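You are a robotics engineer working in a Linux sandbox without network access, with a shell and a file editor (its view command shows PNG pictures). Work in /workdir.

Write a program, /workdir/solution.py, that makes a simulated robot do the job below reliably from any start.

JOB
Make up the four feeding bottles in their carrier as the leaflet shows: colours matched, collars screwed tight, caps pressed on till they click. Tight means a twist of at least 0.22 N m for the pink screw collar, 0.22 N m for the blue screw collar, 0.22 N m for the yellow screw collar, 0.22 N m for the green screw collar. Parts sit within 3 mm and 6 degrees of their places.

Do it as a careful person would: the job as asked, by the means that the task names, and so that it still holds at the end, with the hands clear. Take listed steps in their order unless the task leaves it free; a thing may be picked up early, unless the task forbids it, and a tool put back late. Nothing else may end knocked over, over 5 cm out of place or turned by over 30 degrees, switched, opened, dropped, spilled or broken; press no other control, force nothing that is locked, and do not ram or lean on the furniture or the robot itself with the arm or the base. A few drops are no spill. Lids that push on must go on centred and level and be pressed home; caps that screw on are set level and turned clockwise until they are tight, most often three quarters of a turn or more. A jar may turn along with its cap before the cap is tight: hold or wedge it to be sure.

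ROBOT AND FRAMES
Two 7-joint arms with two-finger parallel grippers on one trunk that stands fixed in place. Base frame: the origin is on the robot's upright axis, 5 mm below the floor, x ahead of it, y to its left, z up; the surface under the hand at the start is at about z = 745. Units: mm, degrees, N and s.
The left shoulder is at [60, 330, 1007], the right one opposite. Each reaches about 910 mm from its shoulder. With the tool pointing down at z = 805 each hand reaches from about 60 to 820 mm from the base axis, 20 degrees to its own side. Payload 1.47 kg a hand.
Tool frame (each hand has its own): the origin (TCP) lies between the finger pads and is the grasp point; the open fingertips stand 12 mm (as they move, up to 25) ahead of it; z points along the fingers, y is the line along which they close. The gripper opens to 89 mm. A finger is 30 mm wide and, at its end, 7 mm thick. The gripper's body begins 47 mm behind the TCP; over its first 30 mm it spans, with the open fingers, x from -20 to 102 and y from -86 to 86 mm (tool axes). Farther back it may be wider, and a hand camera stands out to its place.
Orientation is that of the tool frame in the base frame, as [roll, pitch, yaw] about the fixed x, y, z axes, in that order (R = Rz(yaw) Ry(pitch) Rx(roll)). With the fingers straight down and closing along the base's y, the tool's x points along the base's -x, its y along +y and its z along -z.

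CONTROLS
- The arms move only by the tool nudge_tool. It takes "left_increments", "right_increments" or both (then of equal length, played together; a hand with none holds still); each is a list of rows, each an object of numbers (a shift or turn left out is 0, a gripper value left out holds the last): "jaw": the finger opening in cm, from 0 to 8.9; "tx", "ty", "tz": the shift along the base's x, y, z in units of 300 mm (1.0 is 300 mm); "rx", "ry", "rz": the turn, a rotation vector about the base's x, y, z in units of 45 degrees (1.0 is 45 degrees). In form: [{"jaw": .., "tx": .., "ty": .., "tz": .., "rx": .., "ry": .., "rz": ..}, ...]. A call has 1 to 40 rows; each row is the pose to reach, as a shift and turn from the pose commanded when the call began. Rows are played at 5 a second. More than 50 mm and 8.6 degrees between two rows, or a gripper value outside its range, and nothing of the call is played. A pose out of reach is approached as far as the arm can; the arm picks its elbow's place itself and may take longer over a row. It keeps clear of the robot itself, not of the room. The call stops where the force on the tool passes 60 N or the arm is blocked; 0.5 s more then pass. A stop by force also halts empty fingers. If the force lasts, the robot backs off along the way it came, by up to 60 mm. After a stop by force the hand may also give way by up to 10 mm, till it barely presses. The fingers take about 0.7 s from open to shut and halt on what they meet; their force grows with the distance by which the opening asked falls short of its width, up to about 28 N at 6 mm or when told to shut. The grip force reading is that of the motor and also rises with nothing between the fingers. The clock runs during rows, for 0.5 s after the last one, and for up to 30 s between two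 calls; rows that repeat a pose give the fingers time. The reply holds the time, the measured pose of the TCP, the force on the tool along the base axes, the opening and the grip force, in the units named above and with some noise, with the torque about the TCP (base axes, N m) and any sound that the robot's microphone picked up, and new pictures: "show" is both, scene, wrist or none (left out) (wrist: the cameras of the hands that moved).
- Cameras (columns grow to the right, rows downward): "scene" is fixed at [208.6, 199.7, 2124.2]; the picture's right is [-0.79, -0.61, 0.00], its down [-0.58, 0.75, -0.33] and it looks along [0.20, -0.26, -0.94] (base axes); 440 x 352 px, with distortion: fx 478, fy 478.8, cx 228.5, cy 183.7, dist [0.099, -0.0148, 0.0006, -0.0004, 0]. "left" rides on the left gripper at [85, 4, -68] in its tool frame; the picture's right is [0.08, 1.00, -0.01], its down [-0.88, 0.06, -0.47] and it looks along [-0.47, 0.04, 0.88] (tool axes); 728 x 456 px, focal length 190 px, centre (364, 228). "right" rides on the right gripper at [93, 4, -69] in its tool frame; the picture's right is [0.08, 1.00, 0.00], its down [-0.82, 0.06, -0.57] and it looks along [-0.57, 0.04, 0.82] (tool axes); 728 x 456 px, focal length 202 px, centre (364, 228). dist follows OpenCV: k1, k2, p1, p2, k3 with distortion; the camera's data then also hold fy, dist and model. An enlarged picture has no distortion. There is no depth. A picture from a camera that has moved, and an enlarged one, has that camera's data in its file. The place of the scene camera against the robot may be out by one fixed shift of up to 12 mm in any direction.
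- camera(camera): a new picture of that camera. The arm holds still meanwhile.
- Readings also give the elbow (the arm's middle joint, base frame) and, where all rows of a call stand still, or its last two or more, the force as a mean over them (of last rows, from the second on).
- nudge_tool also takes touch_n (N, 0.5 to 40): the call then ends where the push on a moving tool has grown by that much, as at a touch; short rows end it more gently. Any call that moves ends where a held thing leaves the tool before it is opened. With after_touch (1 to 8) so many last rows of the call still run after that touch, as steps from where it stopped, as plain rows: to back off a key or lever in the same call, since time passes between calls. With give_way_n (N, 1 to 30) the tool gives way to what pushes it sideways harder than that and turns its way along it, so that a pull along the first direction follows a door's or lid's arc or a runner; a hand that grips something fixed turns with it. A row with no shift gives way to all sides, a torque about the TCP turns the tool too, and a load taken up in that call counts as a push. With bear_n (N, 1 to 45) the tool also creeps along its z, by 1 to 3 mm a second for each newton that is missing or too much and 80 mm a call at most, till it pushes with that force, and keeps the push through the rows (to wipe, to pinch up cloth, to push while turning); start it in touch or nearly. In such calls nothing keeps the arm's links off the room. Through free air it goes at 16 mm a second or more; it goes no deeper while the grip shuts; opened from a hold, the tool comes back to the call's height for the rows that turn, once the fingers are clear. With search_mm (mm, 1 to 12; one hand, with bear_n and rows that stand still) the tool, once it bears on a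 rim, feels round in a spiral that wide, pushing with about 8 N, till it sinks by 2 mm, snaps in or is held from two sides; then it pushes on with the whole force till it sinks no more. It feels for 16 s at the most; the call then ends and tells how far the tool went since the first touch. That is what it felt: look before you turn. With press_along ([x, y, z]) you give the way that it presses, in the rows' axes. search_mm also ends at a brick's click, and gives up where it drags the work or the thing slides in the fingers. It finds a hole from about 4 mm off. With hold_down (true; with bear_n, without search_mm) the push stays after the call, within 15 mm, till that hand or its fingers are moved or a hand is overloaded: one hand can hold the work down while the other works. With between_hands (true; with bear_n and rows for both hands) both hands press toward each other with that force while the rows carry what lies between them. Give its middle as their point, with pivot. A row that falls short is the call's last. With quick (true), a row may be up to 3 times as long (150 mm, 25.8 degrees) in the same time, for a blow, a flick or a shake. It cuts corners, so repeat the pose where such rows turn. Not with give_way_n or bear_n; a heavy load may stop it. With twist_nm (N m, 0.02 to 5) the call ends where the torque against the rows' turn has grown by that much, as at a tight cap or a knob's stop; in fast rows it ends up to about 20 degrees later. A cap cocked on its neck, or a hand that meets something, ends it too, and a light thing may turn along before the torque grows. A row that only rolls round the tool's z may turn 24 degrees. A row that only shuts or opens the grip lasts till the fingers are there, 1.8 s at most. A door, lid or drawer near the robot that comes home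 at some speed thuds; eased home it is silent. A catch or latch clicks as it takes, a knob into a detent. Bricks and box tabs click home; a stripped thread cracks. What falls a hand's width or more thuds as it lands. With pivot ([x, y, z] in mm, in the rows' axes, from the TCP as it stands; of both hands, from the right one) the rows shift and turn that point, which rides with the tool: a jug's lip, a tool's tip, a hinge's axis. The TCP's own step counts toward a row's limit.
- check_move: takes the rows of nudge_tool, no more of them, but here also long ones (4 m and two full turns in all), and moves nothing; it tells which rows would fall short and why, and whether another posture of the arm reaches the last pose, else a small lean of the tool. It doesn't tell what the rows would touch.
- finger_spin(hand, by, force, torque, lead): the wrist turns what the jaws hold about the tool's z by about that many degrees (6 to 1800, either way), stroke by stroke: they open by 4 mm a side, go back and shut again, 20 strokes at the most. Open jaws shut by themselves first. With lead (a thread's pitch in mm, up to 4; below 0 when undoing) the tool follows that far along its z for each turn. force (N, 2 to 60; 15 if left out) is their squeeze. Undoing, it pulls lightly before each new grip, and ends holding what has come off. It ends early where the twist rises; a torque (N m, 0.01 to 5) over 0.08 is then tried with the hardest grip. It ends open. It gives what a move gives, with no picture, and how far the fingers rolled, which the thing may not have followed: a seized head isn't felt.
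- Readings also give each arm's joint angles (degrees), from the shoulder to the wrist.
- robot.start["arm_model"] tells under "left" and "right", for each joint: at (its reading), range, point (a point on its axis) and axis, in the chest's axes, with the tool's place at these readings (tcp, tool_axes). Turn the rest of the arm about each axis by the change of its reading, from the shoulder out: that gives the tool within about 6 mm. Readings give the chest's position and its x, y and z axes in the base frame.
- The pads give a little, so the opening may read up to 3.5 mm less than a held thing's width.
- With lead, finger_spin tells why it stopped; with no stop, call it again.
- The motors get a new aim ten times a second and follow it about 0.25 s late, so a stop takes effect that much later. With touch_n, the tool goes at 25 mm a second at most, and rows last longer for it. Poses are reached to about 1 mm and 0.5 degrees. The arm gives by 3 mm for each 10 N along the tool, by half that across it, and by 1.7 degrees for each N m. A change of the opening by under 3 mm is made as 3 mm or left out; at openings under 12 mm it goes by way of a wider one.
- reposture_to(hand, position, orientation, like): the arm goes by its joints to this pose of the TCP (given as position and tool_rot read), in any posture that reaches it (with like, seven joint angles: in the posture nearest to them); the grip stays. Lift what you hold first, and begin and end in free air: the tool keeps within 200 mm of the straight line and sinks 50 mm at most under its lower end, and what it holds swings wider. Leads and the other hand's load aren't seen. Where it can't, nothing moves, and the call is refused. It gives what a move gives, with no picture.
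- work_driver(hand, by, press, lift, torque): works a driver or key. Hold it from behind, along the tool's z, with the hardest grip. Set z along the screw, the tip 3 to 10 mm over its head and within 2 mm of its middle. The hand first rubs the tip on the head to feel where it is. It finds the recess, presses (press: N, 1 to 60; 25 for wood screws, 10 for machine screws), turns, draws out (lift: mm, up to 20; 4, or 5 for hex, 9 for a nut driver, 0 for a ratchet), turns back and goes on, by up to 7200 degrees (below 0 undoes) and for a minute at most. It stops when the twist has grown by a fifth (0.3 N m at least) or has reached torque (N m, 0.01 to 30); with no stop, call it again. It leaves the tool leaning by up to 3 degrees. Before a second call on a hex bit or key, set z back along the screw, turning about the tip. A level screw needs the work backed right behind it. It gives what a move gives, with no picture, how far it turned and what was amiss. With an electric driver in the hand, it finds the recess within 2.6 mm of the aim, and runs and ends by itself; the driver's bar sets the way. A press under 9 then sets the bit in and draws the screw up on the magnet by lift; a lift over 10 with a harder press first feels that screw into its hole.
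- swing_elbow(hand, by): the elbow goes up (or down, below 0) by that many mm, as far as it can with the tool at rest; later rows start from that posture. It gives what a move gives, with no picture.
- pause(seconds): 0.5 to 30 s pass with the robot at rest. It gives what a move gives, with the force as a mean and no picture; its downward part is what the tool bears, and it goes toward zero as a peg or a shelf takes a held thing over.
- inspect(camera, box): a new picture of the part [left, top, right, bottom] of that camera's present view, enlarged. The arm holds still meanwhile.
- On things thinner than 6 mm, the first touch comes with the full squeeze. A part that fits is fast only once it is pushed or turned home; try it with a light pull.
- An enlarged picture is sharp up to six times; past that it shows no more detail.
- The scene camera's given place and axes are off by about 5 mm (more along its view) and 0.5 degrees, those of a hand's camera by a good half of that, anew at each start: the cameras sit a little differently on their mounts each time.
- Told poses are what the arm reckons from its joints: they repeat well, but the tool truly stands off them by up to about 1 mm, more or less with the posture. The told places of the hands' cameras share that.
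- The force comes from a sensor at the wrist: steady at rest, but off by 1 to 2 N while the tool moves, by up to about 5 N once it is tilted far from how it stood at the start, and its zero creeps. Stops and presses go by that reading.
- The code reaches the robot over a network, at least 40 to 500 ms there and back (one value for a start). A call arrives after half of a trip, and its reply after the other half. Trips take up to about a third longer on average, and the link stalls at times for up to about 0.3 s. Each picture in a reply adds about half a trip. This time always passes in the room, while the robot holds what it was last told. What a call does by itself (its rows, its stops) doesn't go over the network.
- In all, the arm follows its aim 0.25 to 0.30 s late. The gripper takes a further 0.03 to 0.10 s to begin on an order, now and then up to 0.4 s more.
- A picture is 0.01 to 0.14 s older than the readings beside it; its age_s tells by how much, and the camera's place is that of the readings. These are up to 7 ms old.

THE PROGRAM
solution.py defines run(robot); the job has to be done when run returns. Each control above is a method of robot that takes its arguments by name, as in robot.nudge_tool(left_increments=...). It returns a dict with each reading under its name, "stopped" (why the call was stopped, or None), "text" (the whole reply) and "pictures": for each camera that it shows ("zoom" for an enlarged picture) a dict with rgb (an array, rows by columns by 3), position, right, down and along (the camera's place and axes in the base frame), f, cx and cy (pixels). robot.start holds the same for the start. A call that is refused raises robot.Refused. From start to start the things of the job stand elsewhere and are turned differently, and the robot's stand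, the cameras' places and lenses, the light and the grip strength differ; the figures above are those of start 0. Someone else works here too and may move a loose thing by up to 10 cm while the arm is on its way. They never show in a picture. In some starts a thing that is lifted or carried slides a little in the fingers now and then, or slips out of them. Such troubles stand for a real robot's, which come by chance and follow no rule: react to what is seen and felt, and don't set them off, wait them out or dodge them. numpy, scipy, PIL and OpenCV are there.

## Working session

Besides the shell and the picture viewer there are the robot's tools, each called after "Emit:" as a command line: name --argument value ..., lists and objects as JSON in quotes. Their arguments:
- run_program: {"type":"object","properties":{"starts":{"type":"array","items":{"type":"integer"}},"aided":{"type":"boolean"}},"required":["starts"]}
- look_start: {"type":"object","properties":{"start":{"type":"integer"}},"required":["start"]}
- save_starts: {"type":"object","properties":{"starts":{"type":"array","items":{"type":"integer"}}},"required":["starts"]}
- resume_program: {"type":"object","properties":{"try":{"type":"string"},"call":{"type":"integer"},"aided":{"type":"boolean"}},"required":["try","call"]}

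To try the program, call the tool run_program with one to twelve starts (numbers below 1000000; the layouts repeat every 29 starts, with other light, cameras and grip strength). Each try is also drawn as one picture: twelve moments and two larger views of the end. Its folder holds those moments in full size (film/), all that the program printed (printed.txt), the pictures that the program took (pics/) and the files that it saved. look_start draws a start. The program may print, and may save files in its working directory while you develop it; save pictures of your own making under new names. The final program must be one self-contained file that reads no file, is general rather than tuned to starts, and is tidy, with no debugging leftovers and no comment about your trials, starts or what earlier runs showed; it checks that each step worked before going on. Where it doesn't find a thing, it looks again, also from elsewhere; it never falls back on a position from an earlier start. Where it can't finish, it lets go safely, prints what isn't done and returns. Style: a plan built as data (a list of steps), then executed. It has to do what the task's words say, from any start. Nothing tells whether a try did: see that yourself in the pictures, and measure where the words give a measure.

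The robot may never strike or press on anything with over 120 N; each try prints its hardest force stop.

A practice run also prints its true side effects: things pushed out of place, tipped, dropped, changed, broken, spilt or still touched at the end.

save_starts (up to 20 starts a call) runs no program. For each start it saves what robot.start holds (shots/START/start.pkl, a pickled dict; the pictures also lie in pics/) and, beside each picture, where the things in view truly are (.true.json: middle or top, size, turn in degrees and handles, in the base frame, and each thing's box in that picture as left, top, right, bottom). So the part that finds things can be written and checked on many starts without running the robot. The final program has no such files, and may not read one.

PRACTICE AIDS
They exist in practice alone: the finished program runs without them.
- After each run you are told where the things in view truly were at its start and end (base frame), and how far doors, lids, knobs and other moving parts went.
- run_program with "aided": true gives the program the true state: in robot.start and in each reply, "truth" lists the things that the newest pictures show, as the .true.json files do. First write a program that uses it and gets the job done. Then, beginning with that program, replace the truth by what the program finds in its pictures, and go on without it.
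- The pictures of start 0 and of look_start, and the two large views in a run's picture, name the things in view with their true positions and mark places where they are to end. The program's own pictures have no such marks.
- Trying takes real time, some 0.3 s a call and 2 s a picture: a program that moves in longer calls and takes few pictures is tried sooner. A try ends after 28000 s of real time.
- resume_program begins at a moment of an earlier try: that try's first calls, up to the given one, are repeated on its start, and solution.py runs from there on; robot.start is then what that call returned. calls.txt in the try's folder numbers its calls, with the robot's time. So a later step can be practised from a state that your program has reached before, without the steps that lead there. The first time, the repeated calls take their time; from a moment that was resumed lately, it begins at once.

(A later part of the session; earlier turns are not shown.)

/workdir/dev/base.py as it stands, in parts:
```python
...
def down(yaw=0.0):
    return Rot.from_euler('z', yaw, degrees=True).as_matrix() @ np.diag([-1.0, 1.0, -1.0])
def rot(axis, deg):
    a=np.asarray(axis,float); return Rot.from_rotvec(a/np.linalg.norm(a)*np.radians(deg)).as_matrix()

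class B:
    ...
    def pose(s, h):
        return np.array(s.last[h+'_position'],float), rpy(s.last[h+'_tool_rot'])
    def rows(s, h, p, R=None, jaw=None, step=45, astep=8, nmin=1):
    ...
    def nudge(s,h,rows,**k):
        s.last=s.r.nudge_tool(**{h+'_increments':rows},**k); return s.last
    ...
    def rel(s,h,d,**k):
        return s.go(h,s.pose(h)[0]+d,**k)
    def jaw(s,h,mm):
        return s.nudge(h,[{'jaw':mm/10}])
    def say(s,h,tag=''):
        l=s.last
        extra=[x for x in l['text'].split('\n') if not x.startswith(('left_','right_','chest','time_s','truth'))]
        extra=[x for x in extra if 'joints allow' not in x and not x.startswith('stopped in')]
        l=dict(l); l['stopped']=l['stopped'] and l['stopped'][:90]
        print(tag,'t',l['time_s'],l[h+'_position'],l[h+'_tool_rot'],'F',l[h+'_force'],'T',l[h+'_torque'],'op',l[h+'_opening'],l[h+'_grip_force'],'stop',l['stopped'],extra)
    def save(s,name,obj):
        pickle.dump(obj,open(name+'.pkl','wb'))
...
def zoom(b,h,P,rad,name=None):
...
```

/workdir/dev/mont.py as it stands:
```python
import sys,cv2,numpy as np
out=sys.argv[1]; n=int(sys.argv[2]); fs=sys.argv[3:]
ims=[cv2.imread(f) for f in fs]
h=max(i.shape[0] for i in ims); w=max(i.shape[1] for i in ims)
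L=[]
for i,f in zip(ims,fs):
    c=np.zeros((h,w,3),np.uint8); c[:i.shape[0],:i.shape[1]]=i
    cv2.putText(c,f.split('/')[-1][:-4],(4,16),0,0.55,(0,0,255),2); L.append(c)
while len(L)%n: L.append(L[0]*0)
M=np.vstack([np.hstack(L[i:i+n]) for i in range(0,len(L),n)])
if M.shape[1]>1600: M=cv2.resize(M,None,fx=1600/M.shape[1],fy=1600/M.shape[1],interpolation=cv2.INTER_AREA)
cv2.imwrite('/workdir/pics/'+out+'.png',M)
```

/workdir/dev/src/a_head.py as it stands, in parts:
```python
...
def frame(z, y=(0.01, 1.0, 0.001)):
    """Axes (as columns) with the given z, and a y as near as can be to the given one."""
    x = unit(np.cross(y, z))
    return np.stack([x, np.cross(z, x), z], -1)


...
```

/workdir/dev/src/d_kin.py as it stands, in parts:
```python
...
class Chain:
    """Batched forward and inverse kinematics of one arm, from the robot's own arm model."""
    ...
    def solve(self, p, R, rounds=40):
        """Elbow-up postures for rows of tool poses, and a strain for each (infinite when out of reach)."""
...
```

View /workdir/runs/011_start2/film.png

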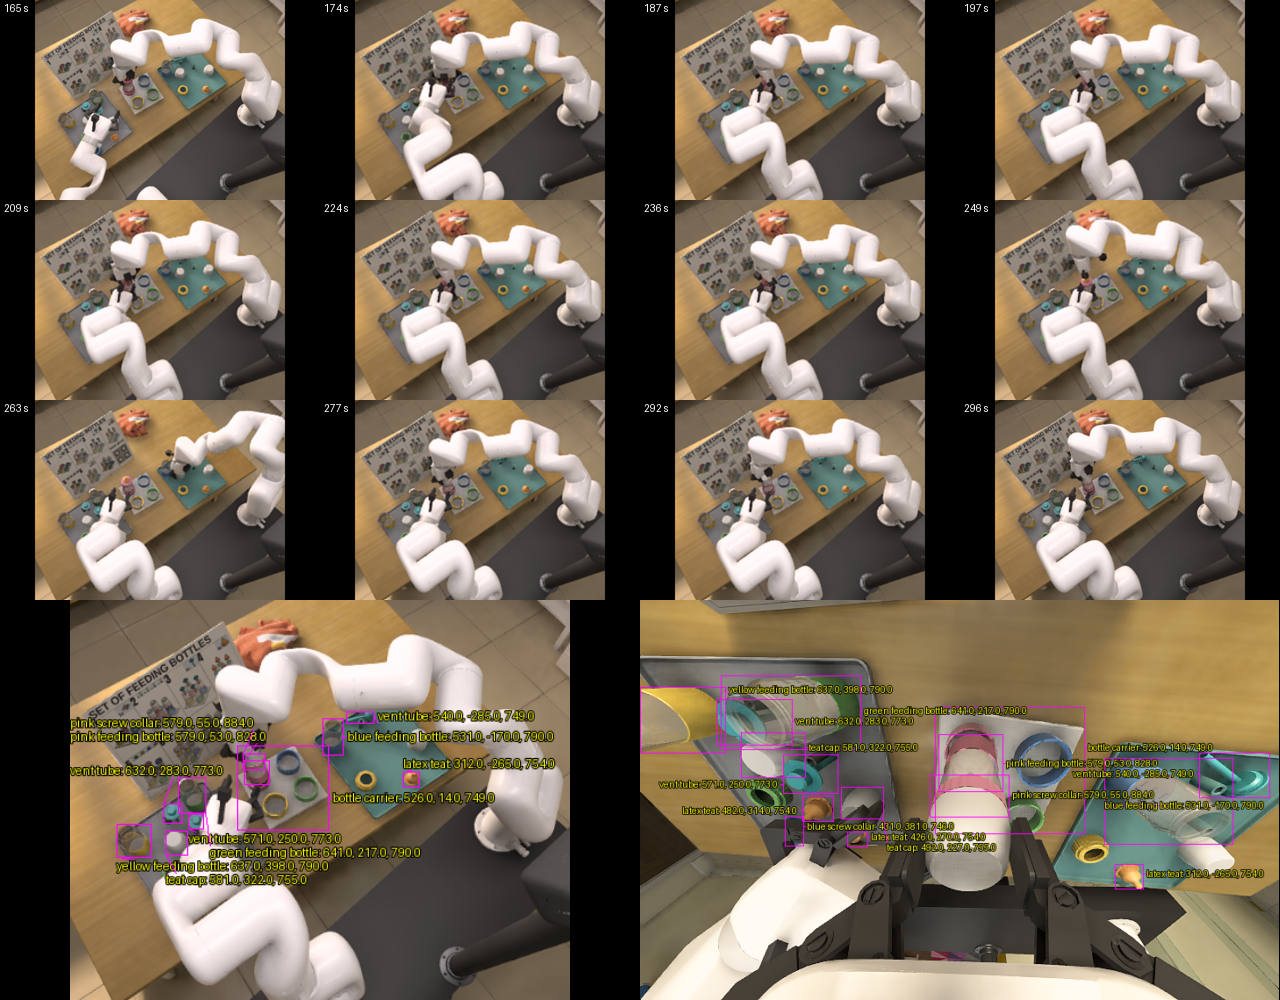

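```bash
cd /workdir
python3 - <<'EOF'
import json
for k in range(29):
    S={}
    for c in ('scene','left','right'):
        for t in json.load(open(f'shots/{k}/pics/000_{c}.true.json'))['things']:
            if t['tilt']>3: S[tuple(t['centre'][:2])]=(t['name'][:9],t['tilt'])
    print(k,S)
EOF
cat > dev/e9.py <<'EOF'
import builtins
LOG=open('log.txt','w')
def print(*a): builtins.print(*a,file=LOG,flush=True)
def both(b,pl,pr,R=None,jaw=None,nmin=1,**k):
    n=max(len(b.rows('left',pl,R)),len(b.rows('right',pr,R)),nmin)
    L=b.rows('left',pl,R,jaw,nmin=n); Rr=b.rows('right',pr,R,jaw,nmin=n)
    b.last=b.r.nudge_tool(left_increments=L+L[-1:],right_increments=Rr+Rr[-1:],**k); return b.last
def go(b,h,p,R,**k):
    r=b.rows(h,p,R,k.pop('jaw',None)); return b.nudge(h,r+r[-1:],**k)
def euler(R): return [float(x) for x in Rot.from_matrix(R).as_euler('xyz',degrees=True)]
def run(robot):
    b=B(robot); out=[]
    KK=[t for t in robot.start['truth'] if 'carrier' in t['name']][0]; K=np.array(KK['centre']); tz=KK['foot_top_z'][0]
    both(b,[450,330,1050],[450,-330,1050])
    for h,sg in (('left',1),('right',-1)):
        b.last=robot.reposture_to(hand=h,position=[450,330*sg,1050],orientation=[180,0,0],like=[0,-10,0,110,0,80,0])
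    R=rot([0,1,0],-25)@down(180)
    def keep(kind,h,r): out.append(dict(kind=kind,hand=h,pic=r['pictures']['zoom'],p=b.pose(h)[0],R=b.pose(h)[1],opening=b.last[h+'_opening'],truth=r.get('truth')))
    for i,(x,y) in enumerate(((360,140),(600,140),(600,420),(360,420))):
        r=both(b,[x,y,1000],[x,-y,1000],R)
        for h in ('left','right'):
            keep('survey',h,robot.inspect(camera=h,box=[108,0,620,320])); b.say(h); print(b.last[h+'_joint angles'])
    for h,sg in (('left',1),('right',-1)):
        d=K[:2]-[60,330*sg]; az=np.degrees(np.arctan2(d[1],d[0])); far=np.linalg.norm(d)
        tilt=np.clip((far-660)/4,0,35); R0=rot([0,0,1],az)@rot([0,1,0],-tilt)@down(180)
        corner=R0@[-15*(tilt>0),0,24.7]
        go(b,h,[*(K[:2]-corner[:2]),tz+200],R0,jaw=0)
        go(b,h,np.r_[K[:2],tz+35]-corner,R0); b.rel(h,[0,0,-40],step=3,touch_n=3); b.say(h,'touch')
        z=(b.pose(h)[0]+b.pose(h)[1]@[-15*(tilt>0),0,24.7])[2]; print('touch z',z,'true',tz+KK['size'][0]/18,'tilt',tilt); out.append(dict(kind='touch',hand=h,z=z))
        go(b,h,[*b.pose(h)[0][:2],tz+200],R0,jaw=30)
        for sp,hh in ((-90,165),(0,280),(90,165)):
            Q=R0@rot([0,0,1],sp)
            go(b,h,K-R0[:,2]/-R0[2,2]*(hh-18),Q,jaw=89); b.say(h)
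            keep('carrier',h,zoom(b,h,K,110))
        go(b,h,[360,420*sg,1000],R)
        T=[t for t in robot.start['truth'] if (t['centre'][1]-K[1])*sg>0 and 'carrier' not in t['name']]
        pick=[t for t in T if t['tilt']>3]
        for n in ('bottle','tube','latex','collar','cap')[(h=='left')::2]:
            pick+=[t for t in T if n in t['name'] and t['tilt']<3][:1]
        for t in pick:
            c=np.array(t['centre']); d=c[:2]-[60,330*sg]; az=np.degrees(np.arctan2(d[1],d[0])); far=np.linalg.norm(d)
            tilt=np.clip((far-600)/4,0,35); R0=rot([0,0,1],az)@rot([0,1,0],-tilt)@down(180)
            go(b,h,c-R0[:,2]/-R0[2,2]*(tz+170-c[2]),R0,jaw=70); b.say(h)
            keep('part',h,zoom(b,h,c,65)); out[-1]['thing']=t
        go(b,h,[360,420*sg,1000],R)
    b.save('data',out)
    if abs(K[0]-597)<1 and abs(K[1]+92)<1:
        C={h:Chain(robot.start,h) for h in ('left','right')}
        for h,sg,y in (('left',1,[1,0,0]),('right',-1,[0,0,1])):
            Rs=np.array([frame(np.array([0,-sg,0.]),np.array(y)*k) for k in (1,-1)]); p=np.array([[480,60*sg,1000.]]*2)
            q,s=C[h].solve(p,Rs); i=s.argmin(); print(np.degrees(q).round(),s)
            b.last=robot.reposture_to(hand=h,position=list(p[0]),orientation=euler(Rs[i]),like=list(np.degrees(q[i]))); b.jaw(h,54); b.say(h)
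        print(robot.check_move(right_increments=[{'ty':k*5/300} for k in range(1,26)])['text'])
        for y in (-20,0,10,20,30,40):
            b.go('right',[480,y,1000],touch_n=5,step=5); b.say('right',y)
        b.go('right',[480,-20,1000]); b.jaw('left',12); b.jaw('right',30)
        for y in (-10,-5,0,5):
            b.go('right',[480,y,1000],touch_n=5,step=5); b.say('right',y)
EOF
cat dev/src/a_head.py dev/src/d_kin.py dev/base.py dev/e9.py > solution.py
```

```text
0 {(657.0, -408.0): ('vent tube', 74)}
1 {(760.0, -367.0): ('vent tube', 75)}
2 {(535.0, -280.0): ('vent tube', 75)}
3 {(666.0, -221.0): ('vent tube', 74)}
4 {(706.0, -377.0): ('vent tube', 75)}
5 {(726.0, 480.0): ('vent tube', 135), (740.0, -169.0): ('vent tube', 75)}
6 {(691.0, 280.0): ('vent tube', 71), (738.0, -172.0): ('vent tube', 75)}
7 {(665.0, 364.0): ('vent tube', 74), (607.0, -148.0): ('vent tube', 82)}
8 {(740.0, 291.0): ('vent tube', 71), (810.0, -237.0): ('vent tube', 75)}
9 {(690.0, 439.0): ('vent tube', 78), (817.0, -206.0): ('vent tube', 75)}
10 {(534.0, -335.0): ('vent tube', 75)}
11 {(727.0, -348.0): ('vent tube', 75)}
12 {(678.0, -247.0): ('vent tube', 75)}
13 {(577.0, 297.0): ('vent tube', 71), (642.0, -308.0): ('vent tube', 75)}
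14 {(852.0, 477.0): ('vent tube', 180), (754.0, -206.0): ('vent tube', 75)}
15 {(848.0, 424.0): ('vent tube', 180), (768.0, -318.0): ('vent tube', 75)}
16 {(784.0, 213.0): ('vent tube', 75), (759.0, -321.0): ('vent tube', 84)}
17 {(720.0, 350.0): ('vent tube', 157)}
18 {(491.0, 440.0): ('vent tube', 75), (722.0, -72.0): ('vent tube', 75)}
19 {(804.0, 333.0): ('vent tube', 75), (855.0, -278.0): ('vent tube', 75)}
20 {(684.0, -348.0): ('vent tube', 71)}
21 {(782.0, 388.0): ('vent tube', 75), (783.0, -151.0): ('vent tube', 75)}
22 {(764.0, 251.0): ('vent tube', 75), (817.0, -278.0): ('vent tube', 75)}
23 {}
24 {(749.0, -143.0): ('vent tube', 74)}
25 {(814.0, 229.0): ('vent tube', 75)}
26 {(611.0, -190.0): ('vent tube', 74)}
27 {(806.0, -257.0): ('vent tube', 71)}
28 {(830.0, -239.0): ('vent tube', 75)}
```

Emit:
run_program --starts '[0,1,5,7,8,14,16,17,18,19,23,28]' --aided true

```text
start 0: the program ran to its end; ended at 114 s after 67 calls; force stops 0; side effects: none; picture: runs/012_start0/film.png
truly, at the start (base frame, mm): bottle carrier middle [597.0, -92.0, 764.0], turned -107.0 degrees; pink feeding bottle middle [685.0, 91.0, 808.0], turned 176.0 degrees; vent tube middle [678.0, 184.0, 790.0], turned -57.0 degrees; latex teat middle [547.0, 180.0, 770.0], turned 160.0 degrees; blue feeding bottle middle [642.0, -289.0, 808.0], turned -137.0 degrees; vent tube middle [628.0, 132.0, 790.0], turned -80.0 degrees; latex teat middle [468.0, 119.0, 770.0], turned -125.0 degrees; yellow feeding bottle middle [686.0, 255.0, 808.0], turned 19.0 degrees; vent tube middle [657.0, -408.0, 764.0], turned -23.0 degrees; latex teat middle [519.0, -357.0, 770.0], turned 152.0 degrees; green feeding bottle middle [631.0, -509.0, 808.0], turned 166.0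 degrees; vent tube middle [569.0, -410.0, 790.0], turned 117.0 degrees; latex teat middle [403.0, -407.0, 770.0], turned -157.0 degrees; pink screw collar middle [529.0, -291.0, 762.0], turned -56.0 degrees; teat cap middle [616.0, 210.0, 771.0], turned -95.0 degrees; blue screw collar middle [531.0, 276.0, 762.0], turned 90.0 degrees
truly, at the end (base frame, mm): bottle carrier middle [597.0, -92.0, 764.0], turned -107.0 degrees; pink feeding bottle middle [685.0, 91.0, 808.0], turned 176.0 degrees; vent tube middle [678.0, 184.0, 790.0], turned -57.0 degrees; latex teat middle [547.0, 180.0, 770.0], turned 160.0 degrees; blue feeding bottle middle [642.0, -289.0, 808.0], turned -137.0 degrees; vent tube middle [628.0, 132.0, 790.0], turned -80.0 degrees; latex teat middle [468.0, 119.0, 770.0], turned -125.0 degrees; yellow feeding bottle middle [686.0, 255.0, 808.0], turned 19.0 degrees; vent tube middle [657.0, -408.0, 764.0], turned -23.0 degrees; latex teat middle [519.0, -357.0, 770.0], turned 152.0 degrees; green feeding bottle middle [631.0, -509.0, 808.0], turned 166.0 degrees; vent tube middle [569.0, -410.0, 790.0], turned 117.0 degrees; latex teat middle [403.0, -407.0, 770.0], turned -157.0 degrees; pink screw collar middle [529.0, -291.0, 762.0], turned -56.0 degrees; teat cap middle [616.0, 210.0, 771.0], turned -95.0 degrees; blue screw collar middle [531.0, 276.0, 762.0], turned 90.0 degrees

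start 1: the program ran to its end; ended at 82 s after 47 calls; force stops 0; side effects: none; picture: runs/012_start1/film.png
truly, at the start (base frame, mm): bottle carrier middle [713.0, -66.0, 760.0], turned -104.0 degrees; pink feeding bottle middle [767.0, -274.0, 804.0], turned 51.0 degrees; vent tube middle [793.0, 208.0, 786.0], turned 43.0 degrees; latex teat middle [675.0, 219.0, 766.0], turned 99.0 degrees; blue feeding bottle middle [839.0, 289.0, 804.0], turned -35.0 degrees; vent tube middle [707.0, 170.0, 786.0], turned -52.0 degrees; latex teat middle [592.0, 211.0, 766.0], turned 118.0 degrees; yellow feeding bottle middle [695.0, -458.0, 804.0], turned -3.0 degrees; vent tube middle [760.0, -367.0, 760.0], turned -177.0 degrees; latex teat middle [586.0, -343.0, 766.0], turned 70.0 degrees; green feeding bottle middle [775.0, 94.0, 804.0], turned -65.0 degrees; vent tube middle [650.0, -371.0, 786.0], turned 43.0 degrees; latex teat middle [517.0, -348.0, 766.0], turned 33.0 degrees; pink screw collar middle [527.0, -259.0, 758.0], turned 3.0 degrees; teat cap middle [738.0, 242.0, 767.0], turned 123.0 degrees; blue screw collar middle [620.0, -233.0, 758.0], turned -109.0 degrees
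truly, at the end (base frame, mm): bottle carrier middle [714.0, -66.0, 760.0], turned -104.0 degrees; pink feeding bottle middle [767.0, -274.0, 804.0], turned 51.0 degrees; vent tube middle [793.0, 208.0, 786.0], turned 43.0 degrees; latex teat middle [675.0, 219.0, 766.0], turned 99.0 degrees; blue feeding bottle middle [839.0, 289.0, 804.0], turned -35.0 degrees; vent tube middle [707.0, 170.0, 786.0], turned -52.0 degrees; latex teat middle [592.0, 211.0, 766.0], turned 118.0 degrees; yellow feeding bottle middle [695.0, -458.0, 804.0], turned -3.0 degrees; vent tube middle [760.0, -367.0, 760.0], turned -177.0 degrees; latex teat middle [586.0, -343.0, 766.0], turned 70.0 degrees; green feeding bottle middle [775.0, 94.0, 804.0], turned -65.0 degrees; vent tube middle [650.0, -371.0, 786.0], turned 43.0 degrees; latex teat middle [517.0, -348.0, 766.0], turned 33.0 degrees; pink screw collar middle [527.0, -259.0, 758.0], turned 3.0 degrees; teat cap middle [738.0, 242.0, 767.0], turned 123.0 degrees; blue screw collar middle [620.0, -233.0, 758.0], turned -109.0 degrees

start 5: the program ran to its end; ended at 89 s after 51 calls; force stops 0; side effects: none; picture: runs/012_start5/film.png
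truly, at the start (base frame, mm): bottle carrier middle [493.0, 119.0, 766.0], turned -81.0 degrees; pink feeding bottle middle [627.0, -248.0, 808.0], turned 73.0 degrees; vent tube middle [726.0, 480.0, 782.0], turned 70.0 degrees; latex teat middle [457.0, 430.0, 771.0], turned 65.0 degrees; blue feeding bottle middle [629.0, -78.0, 808.0], turned 24.0 degrees; vent tube middle [538.0, 370.0, 791.0], turned -160.0 degrees; latex teat middle [380.0, 408.0, 771.0], turned 62.0 degrees; yellow feeding bottle middle [583.0, 328.0, 808.0], turned 28.0 degrees; vent tube middle [740.0, -169.0, 762.0], turned -172.0 degrees; latex teat middle [496.0, -141.0, 771.0], turned 112.0 degrees; green feeding bottle middle [588.0, 521.0, 808.0], turned 45.0 degrees; vent tube middle [568.0, -201.0, 791.0], turned 91.0 degrees; latex teat middle [413.0, -181.0, 771.0], turned 70.0 degrees; pink screw collar middle [400.0, 481.0, 763.0], turned -149.0 degrees; teat cap middle [556.0, 453.0, 773.0], turned -171.0 degrees; blue screw collar middle [486.0, -46.0, 763.0], turned 6.0 degrees
truly, at the end (base frame, mm): bottle carrier middle [493.0, 119.0, 766.0], turned -81.0 degrees; pink feeding bottle middle [627.0, -248.0, 808.0], turned 73.0 degrees; vent tube middle [726.0, 480.0, 782.0], turned 70.0 degrees; latex teat middle [457.0, 430.0, 771.0], turned 65.0 degrees; blue feeding bottle middle [629.0, -78.0, 808.0], turned 24.0 degrees; vent tube middle [538.0, 370.0, 791.0], turned -160.0 degrees; latex teat middle [380.0, 408.0, 771.0], turned 62.0 degrees; yellow feeding bottle middle [583.0, 328.0, 808.0], turned 28.0 degrees; vent tube middle [740.0, -169.0, 762.0], turned -172.0 degrees; latex teat middle [496.0, -141.0, 771.0], turned 112.0 degrees; green feeding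 bottle middle [588.0, 521.0, 808.0], turned 45.0 degrees; vent tube middle [568.0, -201.0, 791.0], turned 91.0 degrees; latex teat middle [413.0, -181.0, 771.0], turned 70.0 degrees; pink screw collar middle [400.0, 481.0, 763.0], turned -149.0 degrees; teat cap middle [556.0, 453.0, 773.0], turned -171.0 degrees; blue screw collar middle [486.0, -46.0, 763.0], turned 6.0 degrees

start 7: the program ran to its end; ended at 83 s after 51 calls; force stops 0; side effects: none; picture: runs/012_start7/film.png
truly, at the start (base frame, mm): bottle carrier middle [578.0, 61.0, 759.0], turned -176.0 degrees; pink feeding bottle middle [761.0, -222.0, 798.0], turned -101.0 degrees; vent tube middle [665.0, 364.0, 759.0], turned -144.0 degrees; latex teat middle [529.0, 319.0, 765.0], turned -126.0 degrees; blue feeding bottle middle [636.0, 450.0, 802.0], turned -53.0 degrees; vent tube middle [584.0, 301.0, 784.0], turned -174.0 degrees; latex teat middle [437.0, 295.0, 765.0], turned -79.0 degrees; yellow feeding bottle middle [641.0, 263.0, 802.0], turned -67.0 degrees; vent tube middle [607.0, -148.0, 763.0], turned -112.0 degrees; latex teat middle [476.0, -228.0, 765.0], turned 87.0 degrees; green feeding bottle middle [620.0, -291.0, 802.0], turned -149.0 degrees; vent tube middle [556.0, -258.0, 784.0], turned 167.0 degrees; latex teat middle [394.0, -297.0, 765.0], turned -43.0 degrees; pink screw collar middle [448.0, -140.0, 757.0], turned 180.0 degrees; teat cap middle [573.0, 373.0, 766.0], turned 121.0 degrees; blue screw collar middle [506.0, 415.0, 757.0], turned 2.0 degrees
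truly, at the end (base frame, mm): bottle carrier middle [578.0, 61.0, 759.0], turned -176.0 degrees; pink feeding bottle middle [761.0, -222.0, 798.0], turned -101.0 degrees; vent tube middle [665.0, 364.0, 759.0], turned -144.0 degrees; latex teat middle [529.0, 319.0, 765.0], turned -126.0 degrees; blue feeding bottle middle [636.0, 450.0, 802.0], turned -53.0 degrees; vent tube middle [584.0, 301.0, 784.0], turned -174.0 degrees; latex teat middle [437.0, 295.0, 765.0], turned -79.0 degrees; yellow feeding bottle middle [641.0, 263.0, 802.0], turned -67.0 degrees; vent tube middle [607.0, -148.0, 763.0], turned -112.0 degrees; latex teat middle [476.0, -228.0, 765.0], turned 87.0 degrees; green feeding bottle middle [620.0, -291.0, 802.0], turned -149.0 degrees; vent tube middle [556.0, -258.0, 784.0], turned 167.0 degrees; latex teat middle [394.0, -297.0, 765.0], turned -43.0 degrees; pink screw collar middle [448.0, -140.0, 757.0], turned 180.0 degrees; teat cap middle [573.0, 373.0, 766.0], turned 121.0 degrees; blue screw collar middle [506.0, 415.0, 757.0], turned 2.0 degrees

start 8: the program ran to its end; ended at 80 s after 49 calls; force stops 0; side effects: none; picture: runs/012_start8/film.png
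truly, at the start (base frame, mm): bottle carrier middle [610.0, -1.0, 754.0], turned 101.0 degrees; pink feeding bottle middle [652.0, 204.0, 796.0], turned -87.0 degrees; vent tube middle [740.0, 291.0, 752.0], turned -77.0 degrees; latex teat middle [570.0, 334.0, 759.0], turned 166.0 degrees; blue feeding bottle middle [703.0, 403.0, 796.0], turned -72.0 degrees; vent tube middle [618.0, 301.0, 779.0], turned 6.0 degrees; latex teat middle [472.0, 316.0, 759.0], turned 126.0 degrees; yellow feeding bottle middle [659.0, -339.0, 796.0], turned 169.0 degrees; vent tube middle [810.0, -237.0, 750.0], turned 26.0 degrees; latex teat middle [492.0, -273.0, 759.0], turned -55.0 degrees; green feeding bottle middle [637.0, -170.0, 796.0], turned 149.0 degrees; vent tube middle [561.0, -317.0, 779.0], turned -67.0 degrees; latex teat middle [428.0, -305.0, 759.0], turned -81.0 degrees; pink screw collar middle [424.0, -228.0, 751.0], turned -124.0 degrees; teat cap middle [623.0, 372.0, 761.0], turned -94.0 degrees; blue screw collar middle [512.0, -198.0, 751.0], turned -34.0 degrees
truly, at the end (base frame, mm): bottle carrier middle [610.0, -1.0, 754.0], turned 101.0 degrees; pink feeding bottle middle [652.0, 204.0, 796.0], turned -87.0 degrees; vent tube middle [740.0, 291.0, 752.0], turned -77.0 degrees; latex teat middle [570.0, 334.0, 759.0], turned 166.0 degrees; blue feeding bottle middle [703.0, 403.0, 796.0], turned -72.0 degrees; vent tube middle [618.0, 301.0, 779.0], turned 6.0 degrees; latex teat middle [472.0, 316.0, 759.0], turned 126.0 degrees; yellow feeding bottle middle [659.0, -339.0, 796.0], turned 169.0 degrees; vent tube middle [810.0, -237.0, 750.0], turned 26.0 degrees; latex teat middle [492.0, -273.0, 759.0], turned -55.0 degrees; green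 feeding bottle middle [637.0, -170.0, 796.0], turned 149.0 degrees; vent tube middle [561.0, -317.0, 779.0], turned -67.0 degrees; latex teat middle [428.0, -305.0, 759.0], turned -81.0 degrees; pink screw collar middle [424.0, -228.0, 751.0], turned -124.0 degrees; teat cap middle [623.0, 372.0, 761.0], turned -94.0 degrees; blue screw collar middle [512.0, -198.0, 751.0], turned -34.0 degrees

start 14: the program ran to its end; ended at 88 s after 49 calls; force stops 0; side effects: none; picture: runs/012_start14/film.png
truly, at the start (base frame, mm): bottle carrier middle [635.0, 103.0, 767.0], turned -91.0 degrees; pink feeding bottle middle [761.0, -110.0, 810.0], turned 1.0 degrees; vent tube middle [852.0, 477.0, 788.0], turned -81.0 degrees; latex teat middle [588.0, 384.0, 772.0], turned 106.0 degrees; blue feeding bottle middle [773.0, 306.0, 810.0], turned 71.0 degrees; vent tube middle [686.0, 324.0, 792.0], turned 41.0 degrees; latex teat middle [540.0, 306.0, 772.0], turned -148.0 degrees; yellow feeding bottle middle [759.0, -286.0, 810.0], turned -86.0 degrees; vent tube middle [754.0, -206.0, 767.0], turned 85.0 degrees; latex teat middle [620.0, -199.0, 772.0], turned 95.0 degrees; green feeding bottle middle [751.0, 484.0, 810.0], turned 93.0 degrees; vent tube middle [685.0, -228.0, 792.0], turned -173.0 degrees; latex teat middle [528.0, -231.0, 772.0], turned -82.0 degrees; pink screw collar middle [639.0, -96.0, 764.0], turned 137.0 degrees; teat cap middle [682.0, 403.0, 774.0], turned 122.0 degrees; blue screw collar middle [566.0, -131.0, 764.0], turned 167.0 degrees
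truly, at the end (base frame, mm): bottle carrier middle [635.0, 103.0, 767.0], turned -91.0 degrees; pink feeding bottle middle [761.0, -110.0, 810.0], turned 1.0 degrees; vent tube middle [852.0, 477.0, 788.0], turned -81.0 degrees; latex teat middle [588.0, 384.0, 772.0], turned 106.0 degrees; blue feeding bottle middle [773.0, 306.0, 810.0], turned 71.0 degrees; vent tube middle [686.0, 324.0, 792.0], turned 41.0 degrees; latex teat middle [540.0, 306.0, 772.0], turned -148.0 degrees; yellow feeding bottle middle [759.0, -286.0, 810.0], turned -86.0 degrees; vent tube middle [754.0, -206.0, 767.0], turned 85.0 degrees; latex teat middle [620.0, -199.0, 772.0], turned 95.0 degrees; green feeding bottle middle [751.0, 484.0, 810.0], turned 93.0 degrees; vent tube middle [685.0, -228.0, 792.0], turned -173.0 degrees; latex teat middle [528.0, -231.0, 772.0], turned -82.0 degrees; pink screw collar middle [639.0, -96.0, 764.0], turned 137.0 degrees; teat cap middle [682.0, 403.0, 774.0], turned 122.0 degrees; blue screw collar middle [566.0, -131.0, 764.0], turned 167.0 degrees

start 16: the program ran to its end; ended at 88 s after 49 calls; force stops 0; side effects: none; picture: runs/012_start16/film.png
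truly, at the start (base frame, mm): bottle carrier middle [695.0, -58.0, 752.0], turned 7.0 degrees; pink feeding bottle middle [731.0, 104.0, 794.0], turned 49.0 degrees; vent tube middle [784.0, 213.0, 752.0], turned -18.0 degrees; latex teat middle [614.0, 248.0, 757.0], turned -45.0 degrees; blue feeding bottle middle [708.0, -247.0, 794.0], turned 67.0 degrees; vent tube middle [678.0, 175.0, 776.0], turned -46.0 degrees; latex teat middle [555.0, 258.0, 757.0], turned -56.0 degrees; yellow feeding bottle middle [691.0, -403.0, 794.0], turned 104.0 degrees; vent tube middle [759.0, -321.0, 753.0], turned 80.0 degrees; latex teat middle [551.0, -329.0, 757.0], turned 23.0 degrees; green feeding bottle middle [792.0, 299.0, 794.0], turned -158.0 degrees; vent tube middle [607.0, -365.0, 776.0], turned 127.0 degrees; latex teat middle [503.0, -373.0, 757.0], turned 126.0 degrees; pink screw collar middle [556.0, -268.0, 750.0], turned 59.0 degrees; teat cap middle [720.0, 260.0, 759.0], turned -45.0 degrees; blue screw collar middle [495.0, -303.0, 750.0], turned -47.0 degrees
truly, at the end (base frame, mm): bottle carrier middle [775.0, -98.0, 752.0], turned 8.0 degrees; pink feeding bottle middle [731.0, 104.0, 794.0], turned 49.0 degrees; vent tube middle [784.0, 213.0, 752.0], turned -18.0 degrees; latex teat middle [614.0, 248.0, 757.0], turned -45.0 degrees; blue feeding bottle middle [708.0, -247.0, 794.0], turned 67.0 degrees; vent tube middle [678.0, 175.0, 776.0], turned -46.0 degrees; latex teat middle [555.0, 258.0, 757.0], turned -56.0 degrees; yellow feeding bottle middle [691.0, -403.0, 794.0], turned 104.0 degrees; vent tube middle [759.0, -321.0, 753.0], turned 80.0 degrees; latex teat middle [551.0, -329.0, 757.0], turned 23.0 degrees; green feeding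 bottle middle [792.0, 299.0, 794.0], turned -158.0 degrees; vent tube middle [607.0, -365.0, 776.0], turned 127.0 degrees; latex teat middle [503.0, -373.0, 757.0], turned 126.0 degrees; pink screw collar middle [556.0, -268.0, 750.0], turned 59.0 degrees; teat cap middle [720.0, 260.0, 759.0], turned -45.0 degrees; blue screw collar middle [495.0, -303.0, 750.0], turned -47.0 degrees

start 17: the program ran to its end; ended at 80 s after 47 calls; force stops 0; side effects: none; picture: runs/012_start17/film.png
truly, at the start (base frame, mm): bottle carrier middle [501.0, 12.0, 760.0], turned -95.0 degrees; pink feeding bottle middle [777.0, -273.0, 798.0], turned -61.0 degrees; vent tube middle [720.0, 350.0, 781.0], turned 15.0 degrees; latex teat middle [508.0, 296.0, 765.0], turned 157.0 degrees; blue feeding bottle middle [664.0, 367.0, 802.0], turned 52.0 degrees; vent tube middle [579.0, 227.0, 784.0], turned -45.0 degrees; latex teat middle [437.0, 260.0, 765.0], turned 134.0 degrees; yellow feeding bottle middle [609.0, -341.0, 802.0], turned -100.0 degrees; vent tube middle [597.0, -266.0, 784.0], turned 15.0 degrees; latex teat middle [476.0, -226.0, 765.0], turned 32.0 degrees; green feeding bottle middle [638.0, 167.0, 802.0], turned 178.0 degrees; vent tube middle [514.0, -297.0, 784.0], turned 14.0 degrees; latex teat middle [387.0, -256.0, 765.0], turned -73.0 degrees; pink screw collar middle [491.0, -164.0, 757.0], turned 34.0 degrees; teat cap middle [597.0, 289.0, 767.0], turned 85.0 degrees; blue screw collar middle [418.0, -183.0, 757.0], turned -79.0 degrees
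truly, at the end (base frame, mm): bottle carrier middle [501.0, 12.0, 760.0], turned -95.0 degrees; pink feeding bottle middle [777.0, -273.0, 798.0], turned -61.0 degrees; vent tube middle [720.0, 350.0, 781.0], turned 15.0 degrees; latex teat middle [508.0, 296.0, 765.0], turned 157.0 degrees; blue feeding bottle middle [664.0, 367.0, 802.0], turned 52.0 degrees; vent tube middle [579.0, 227.0, 784.0], turned -45.0 degrees; latex teat middle [437.0, 260.0, 765.0], turned 134.0 degrees; yellow feeding bottle middle [609.0, -341.0, 802.0], turned -100.0 degrees; vent tube middle [597.0, -266.0, 784.0], turned 15.0 degrees; latex teat middle [476.0, -226.0, 765.0], turned 32.0 degrees; green feeding bottle middle [638.0, 167.0, 802.0], turned 178.0 degrees; vent tube middle [514.0, -297.0, 784.0], turned 14.0 degrees; latex teat middle [387.0, -256.0, 765.0], turned -73.0 degrees; pink screw collar middle [491.0, -164.0, 757.0], turned 34.0 degrees; teat cap middle [597.0, 289.0, 767.0], turned 85.0 degrees; blue screw collar middle [418.0, -183.0, 757.0], turned -79.0 degrees

start 18: the program ran to its end; ended at 78 s after 49 calls; force stops 0; side effects: none; picture: runs/012_start18/film.png
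truly, at the start (base frame, mm): bottle carrier middle [440.0, 109.0, 753.0], turned 18.0 degrees; pink feeding bottle middle [454.0, 546.0, 791.0], turned -41.0 degrees; vent tube middle [491.0, 440.0, 753.0], turned 136.0 degrees; latex teat middle [348.0, 397.0, 757.0], turned 66.0 degrees; blue feeding bottle middle [539.0, -242.0, 791.0], turned -137.0 degrees; vent tube middle [432.0, 380.0, 775.0], turned 159.0 degrees; latex teat middle [305.0, 335.0, 757.0], turned 38.0 degrees; yellow feeding bottle middle [498.0, -64.0, 791.0], turned -129.0 degrees; vent tube middle [722.0, -72.0, 749.0], turned 11.0 degrees; latex teat middle [412.0, -211.0, 757.0], turned 124.0 degrees; green feeding bottle middle [497.0, 378.0, 791.0], turned -53.0 degrees; vent tube middle [483.0, -221.0, 775.0], turned -21.0 degrees; latex teat middle [369.0, -259.0, 757.0], turned -159.0 degrees; pink screw collar middle [332.0, -178.0, 750.0], turned 79.0 degrees; teat cap middle [413.0, 477.0, 759.0], turned -60.0 degrees; blue screw collar middle [374.0, -123.0, 750.0], turned 85.0 degrees
truly, at the end (base frame, mm): bottle carrier middle [440.0, 109.0, 753.0], turned 18.0 degrees; pink feeding bottle middle [454.0, 546.0, 791.0], turned -41.0 degrees; vent tube middle [491.0, 440.0, 753.0], turned 136.0 degrees; latex teat middle [348.0, 397.0, 757.0], turned 66.0 degrees; blue feeding bottle middle [539.0, -242.0, 791.0], turned -137.0 degrees; vent tube middle [432.0, 380.0, 775.0], turned 159.0 degrees; latex teat middle [305.0, 335.0, 757.0], turned 38.0 degrees; yellow feeding bottle middle [498.0, -64.0, 791.0], turned -129.0 degrees; vent tube middle [722.0, -72.0, 749.0], turned 11.0 degrees; latex teat middle [412.0, -211.0, 757.0], turned 124.0 degrees; green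 feeding bottle middle [497.0, 378.0, 791.0], turned -53.0 degrees; vent tube middle [483.0, -221.0, 775.0], turned -21.0 degrees; latex teat middle [369.0, -259.0, 757.0], turned -159.0 degrees; pink screw collar middle [332.0, -178.0, 750.0], turned 79.0 degrees; teat cap middle [413.0, 477.0, 759.0], turned -60.0 degrees; blue screw collar middle [374.0, -123.0, 750.0], turned 85.0 degrees

start 19: the program ran to its end; ended at 84 s after 51 calls; force stops 0; side effects: none; picture: runs/012_start19/film.png
truly, at the start (base frame, mm): bottle carrier middle [607.0, 61.0, 749.0], turned 84.0 degrees; pink feeding bottle middle [779.0, 421.0, 789.0], turned -136.0 degrees; vent tube middle [804.0, 333.0, 749.0], turned 176.0 degrees; latex teat middle [635.0, 332.0, 754.0], turned -100.0 degrees; blue feeding bottle middle [754.0, -309.0, 789.0], turned 130.0 degrees; vent tube middle [708.0, 273.0, 773.0], turned -142.0 degrees; latex teat middle [584.0, 314.0, 754.0], turned -78.0 degrees; yellow feeding bottle middle [742.0, -184.0, 789.0], turned 7.0 degrees; vent tube middle [855.0, -278.0, 745.0], turned -124.0 degrees; latex teat middle [608.0, -246.0, 754.0], turned -168.0 degrees; green feeding bottle middle [785.0, 263.0, 789.0], turned 160.0 degrees; vent tube middle [691.0, -278.0, 773.0], turned 179.0 degrees; latex teat middle [535.0, -286.0, 754.0], turned 36.0 degrees; pink screw collar middle [591.0, 373.0, 747.0], turned -81.0 degrees; teat cap middle [708.0, 367.0, 756.0], turned -69.0 degrees; blue screw collar middle [551.0, -208.0, 747.0], turned -6.0 degrees
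truly, at the end (base frame, mm): bottle carrier middle [607.0, 61.0, 749.0], turned 84.0 degrees; pink feeding bottle middle [779.0, 421.0, 789.0], turned -136.0 degrees; vent tube middle [804.0, 333.0, 749.0], turned 176.0 degrees; latex teat middle [635.0, 332.0, 754.0], turned -100.0 degrees; blue feeding bottle middle [754.0, -309.0, 789.0], turned 130.0 degrees; vent tube middle [708.0, 273.0, 773.0], turned -142.0 degrees; latex teat middle [584.0, 314.0, 754.0], turned -78.0 degrees; yellow feeding bottle middle [742.0, -184.0, 789.0], turned 7.0 degrees; vent tube middle [855.0, -278.0, 745.0], turned -124.0 degrees; latex teat middle [608.0, -246.0, 754.0], turned -168.0 degrees; green feeding bottle middle [785.0, 263.0, 789.0], turned 160.0 degrees; vent tube middle [691.0, -278.0, 773.0], turned 179.0 degrees; latex teat middle [535.0, -286.0, 754.0], turned 36.0 degrees; pink screw collar middle [591.0, 373.0, 747.0], turned -81.0 degrees; teat cap middle [708.0, 367.0, 756.0], turned -69.0 degrees; blue screw collar middle [551.0, -208.0, 747.0], turned -6.0 degrees

start 23: the program ran to its end; ended at 82 s after 47 calls; force stops 0; side effects: none; picture: runs/012_start23/film.png
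truly, at the start (base frame, mm): bottle carrier middle [707.0, 93.0, 762.0], turned 24.0 degrees; pink feeding bottle middle [700.0, 526.0, 803.0], turned 50.0 degrees; vent tube middle [691.0, 420.0, 786.0], turned 105.0 degrees; latex teat middle [584.0, 400.0, 767.0], turned -55.0 degrees; blue feeding bottle middle [757.0, -82.0, 803.0], turned 153.0 degrees; vent tube middle [656.0, 379.0, 786.0], turned -81.0 degrees; latex teat middle [509.0, 369.0, 767.0], turned -141.0 degrees; yellow feeding bottle middle [819.0, -216.0, 803.0], turned 23.0 degrees; vent tube middle [795.0, -157.0, 786.0], turned 19.0 degrees; latex teat middle [679.0, -227.0, 767.0], turned -143.0 degrees; green feeding bottle middle [727.0, 361.0, 803.0], turned 94.0 degrees; vent tube middle [749.0, -216.0, 786.0], turned 137.0 degrees; latex teat middle [640.0, -268.0, 767.0], turned -166.0 degrees; pink screw collar middle [562.0, 485.0, 760.0], turned 20.0 degrees; teat cap middle [638.0, 455.0, 769.0], turned 88.0 degrees; blue screw collar middle [514.0, 431.0, 760.0], turned 49.0 degrees
truly, at the end (base frame, mm): bottle carrier middle [707.0, 93.0, 762.0], turned 24.0 degrees; pink feeding bottle middle [700.0, 526.0, 803.0], turned 50.0 degrees; vent tube middle [691.0, 420.0, 786.0], turned 105.0 degrees; latex teat middle [584.0, 400.0, 767.0], turned -55.0 degrees; blue feeding bottle middle [757.0, -82.0, 803.0], turned 153.0 degrees; vent tube middle [656.0, 379.0, 786.0], turned -81.0 degrees; latex teat middle [509.0, 369.0, 767.0], turned -141.0 degrees; yellow feeding bottle middle [819.0, -216.0, 803.0], turned 23.0 degrees; vent tube middle [795.0, -157.0, 786.0], turned 19.0 degrees; latex teat middle [679.0, -227.0, 767.0], turned -143.0 degrees; green feeding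 bottle middle [727.0, 361.0, 803.0], turned 94.0 degrees; vent tube middle [749.0, -216.0, 786.0], turned 137.0 degrees; latex teat middle [640.0, -268.0, 767.0], turned -166.0 degrees; pink screw collar middle [562.0, 485.0, 760.0], turned 20.0 degrees; teat cap middle [638.0, 455.0, 769.0], turned 88.0 degrees; blue screw collar middle [514.0, 431.0, 760.0], turned 49.0 degrees

start 28: the program ran to its end; ended at 94 s after 49 calls; force stops 0; side effects: none; picture: runs/012_start28/film.png
truly, at the start (base frame, mm): bottle carrier middle [650.0, 79.0, 764.0], turned 64.0 degrees; pink feeding bottle middle [769.0, 391.0, 803.0], turned -112.0 degrees; vent tube middle [759.0, 308.0, 787.0], turned -101.0 degrees; latex teat middle [604.0, 356.0, 769.0], turned 36.0 degrees; blue feeding bottle middle [751.0, -304.0, 803.0], turned 102.0 degrees; vent tube middle [665.0, 317.0, 787.0], turned -1.0 degrees; latex teat middle [546.0, 336.0, 769.0], turned -92.0 degrees; yellow feeding bottle middle [694.0, 239.0, 803.0], turned -27.0 degrees; vent tube middle [830.0, -239.0, 760.0], turned 3.0 degrees; latex teat middle [642.0, -224.0, 769.0], turned 81.0 degrees; green feeding bottle middle [797.0, -186.0, 803.0], turned 176.0 degrees; vent tube middle [687.0, -279.0, 787.0], turned -139.0 degrees; latex teat middle [577.0, -282.0, 769.0], turned -127.0 degrees; pink screw collar middle [596.0, -191.0, 762.0], turned -166.0 degrees; teat cap middle [679.0, 376.0, 770.0], turned 85.0 degrees; blue screw collar middle [560.0, 424.0, 762.0], turned -13.0 degrees
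truly, at the end (base frame, mm): bottle carrier middle [590.0, 105.0, 764.0], turned 66.0 degrees; pink feeding bottle middle [769.0, 391.0, 803.0], turned -112.0 degrees; vent tube middle [759.0, 308.0, 787.0], turned -101.0 degrees; latex teat middle [604.0, 356.0, 769.0], turned 36.0 degrees; blue feeding bottle middle [751.0, -304.0, 803.0], turned 102.0 degrees; vent tube middle [665.0, 317.0, 787.0], turned -1.0 degrees; latex teat middle [546.0, 336.0, 769.0], turned -92.0 degrees; yellow feeding bottle middle [694.0, 239.0, 803.0], turned -27.0 degrees; vent tube middle [830.0, -239.0, 760.0], turned 3.0 degrees; latex teat middle [642.0, -224.0, 769.0], turned 81.0 degrees; green feeding bottle middle [797.0, -186.0, 803.0], turned 176.0 degrees; vent tube middle [687.0, -279.0, 787.0], turned -139.0 degrees; latex teat middle [577.0, -282.0, 769.0], turned -127.0 degrees; pink screw collar middle [596.0, -191.0, 762.0], turned -166.0 degrees; teat cap middle [679.0, 376.0, 770.0], turned 85.0 degrees; blue screw collar middle [560.0, 424.0, 762.0], turned -13.0 degrees
```

```bash
cd /workdir && tail -17 runs/012_start0/log.txt | cut -c1-330; for k in 0 1 5 7 8 14 16 17 18 19 23 28; do grep "touch z" runs/012_start$k/log.txt | awk -v k=$k '{printf "%s: dz %.1f tilt %.0f | ", k,$3-$5,$7}'; echo; done; grep -h "reach" runs/012_start*/log.txt | cut -c1-60,140-300 | head; python3 dev/mont.py a 3 $(ls runs/012_start16/pics/*zoom.png | sed -n '3p;4p;9,11p;12p')
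```

```text
[[   2.   11.    1.  132.   93.   88.   37.]
 [   3.   11.    1.  132.   93.   88. -143.]] [0.82699066 1.69343071]
 t 92.7 [479.9, 60.1, 999.6] [-5.7, 90.0, -95.6] F [0.3, 0.0, 0.2] T [-0.01, 0.0, -0.03] op 53.6 0.1 stop None []
[[  2.  11.   1. 132.  93.  88. 127.]
 [  2.  11.   1. 132.  93.  88. -53.]] [1.50372005 0.88971512]
 t 96.8 [480.2, -59.9, 999.9] [-90.2, -0.1, 0.0] F [-0.7, 0.3, 0.5] T [-0.05, -0.01, -0.09] op 53.6 0.2 stop None []
every row is in reach
-20 t 99.3 [480.0, -19.7, 1000.4] [-90.1, -0.1, 0.0] F [-0.5, 0.2, 0.3] T [-0.04, -0.03, -0.06] op 53.6 0.1 stop None []
0 t 100.8 [480.1, -0.4, 1000.0] [-90.1, -0.1, 0.0] F [-0.6, 0.0, 0.1] T [-0.02, -0.02, -0.06] op 53.6 0.0 stop None []
10 t 102.1 [479.4, 10.1, 999.5] [-90.2, -0.1, 0.0] F [-0.5, 0.3, 0.6] T [-0.08, -0.02, -0.05] op 53.6 0.0 stop None []
20 t 103.3 [480.1, 20.1, 1000.5] [-90.1, -0.1, 0.0] F [-0.3, 0.2, 0.1] T [-0.01, -0.03, -0.02] op 53.6 0.1 stop None []
30 t 104.4 [480.1, 30.4, 1000.1] [-90.1, -0.1, 0.0] F [-0.2, 0.1, 0.2] T [-0.02, -0.02, 0.0] op 53.6 0.0 stop None []
40 t 105.5 [480.1, 39.4, 999.3] [-90.1, -0.1, 0.0] F [-0.2, 0.2, 0.4] T [-0.05, -0.01, 0.0] op 53.6 0.0 stop None []
-10 t 110.5 [480.2, -9.5, 1000.5] [-90.2, -0.1, 0.0] F [-0.3, 0.2, 0.3] T [-0.03, -0.03, -0.03] op 29.6 0.0 stop None []
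-5 t 111.5 [480.0, -5.9, 999.1] [-90.1, -0.1, 0.0] F [-0.3, 0.2, 0.3] T [-0.04, -0.02, -0.03] op 29.6 0.1 stop None []
0 t 112.6 [479.8, 0.0, 1000.6] [-90.1, -0.1, 0.0] F [-0.5, 0.1, 0.5] T [-0.05, -0.02, -0.05] op 29.6 0.1 stop None []
5 t 113.7 [480.1, 5.3, 999.7] [-90.2, -0.1, 0.0] F [-0.2, 0.1, 0.4] T [-0.04, -0.03, -0.02] op 29.6 0.1 stop None []
0: dz -0.2 tilt 6 | 0: dz -0.3 tilt 0 | 
1: dz 0.3 tilt 26 | 1: dz -1.0 tilt 11 | 
5: dz -0.0 tilt 0 | 5: dz -0.2 tilt 0 | 
7: dz -0.4 tilt 0 | 7: dz -0.5 tilt 0 | 
8: dz -0.4 tilt 0 | 8: dz -0.2 tilt 0 | 
14: dz -0.5 tilt 0 | 14: dz -0.2 tilt 15 | 
16: dz 25.1 tilt 21 | 16: dz 23.6 tilt 8 | 
17: dz -0.4 tilt 0 | 17: dz -0.7 tilt 0 | 
18: dz -0.7 tilt 0 | 18: dz -1.3 tilt 0 | 
19: dz -0.9 tilt 0 | 19: dz 0.0 tilt 3 | 
23: dz 1.6 tilt 7 | 23: dz -0.2 tilt 28 | 
28: dz 16.6 tilt 0 | 28: dz 12.6 tilt 14 | 
every row is in reach
```

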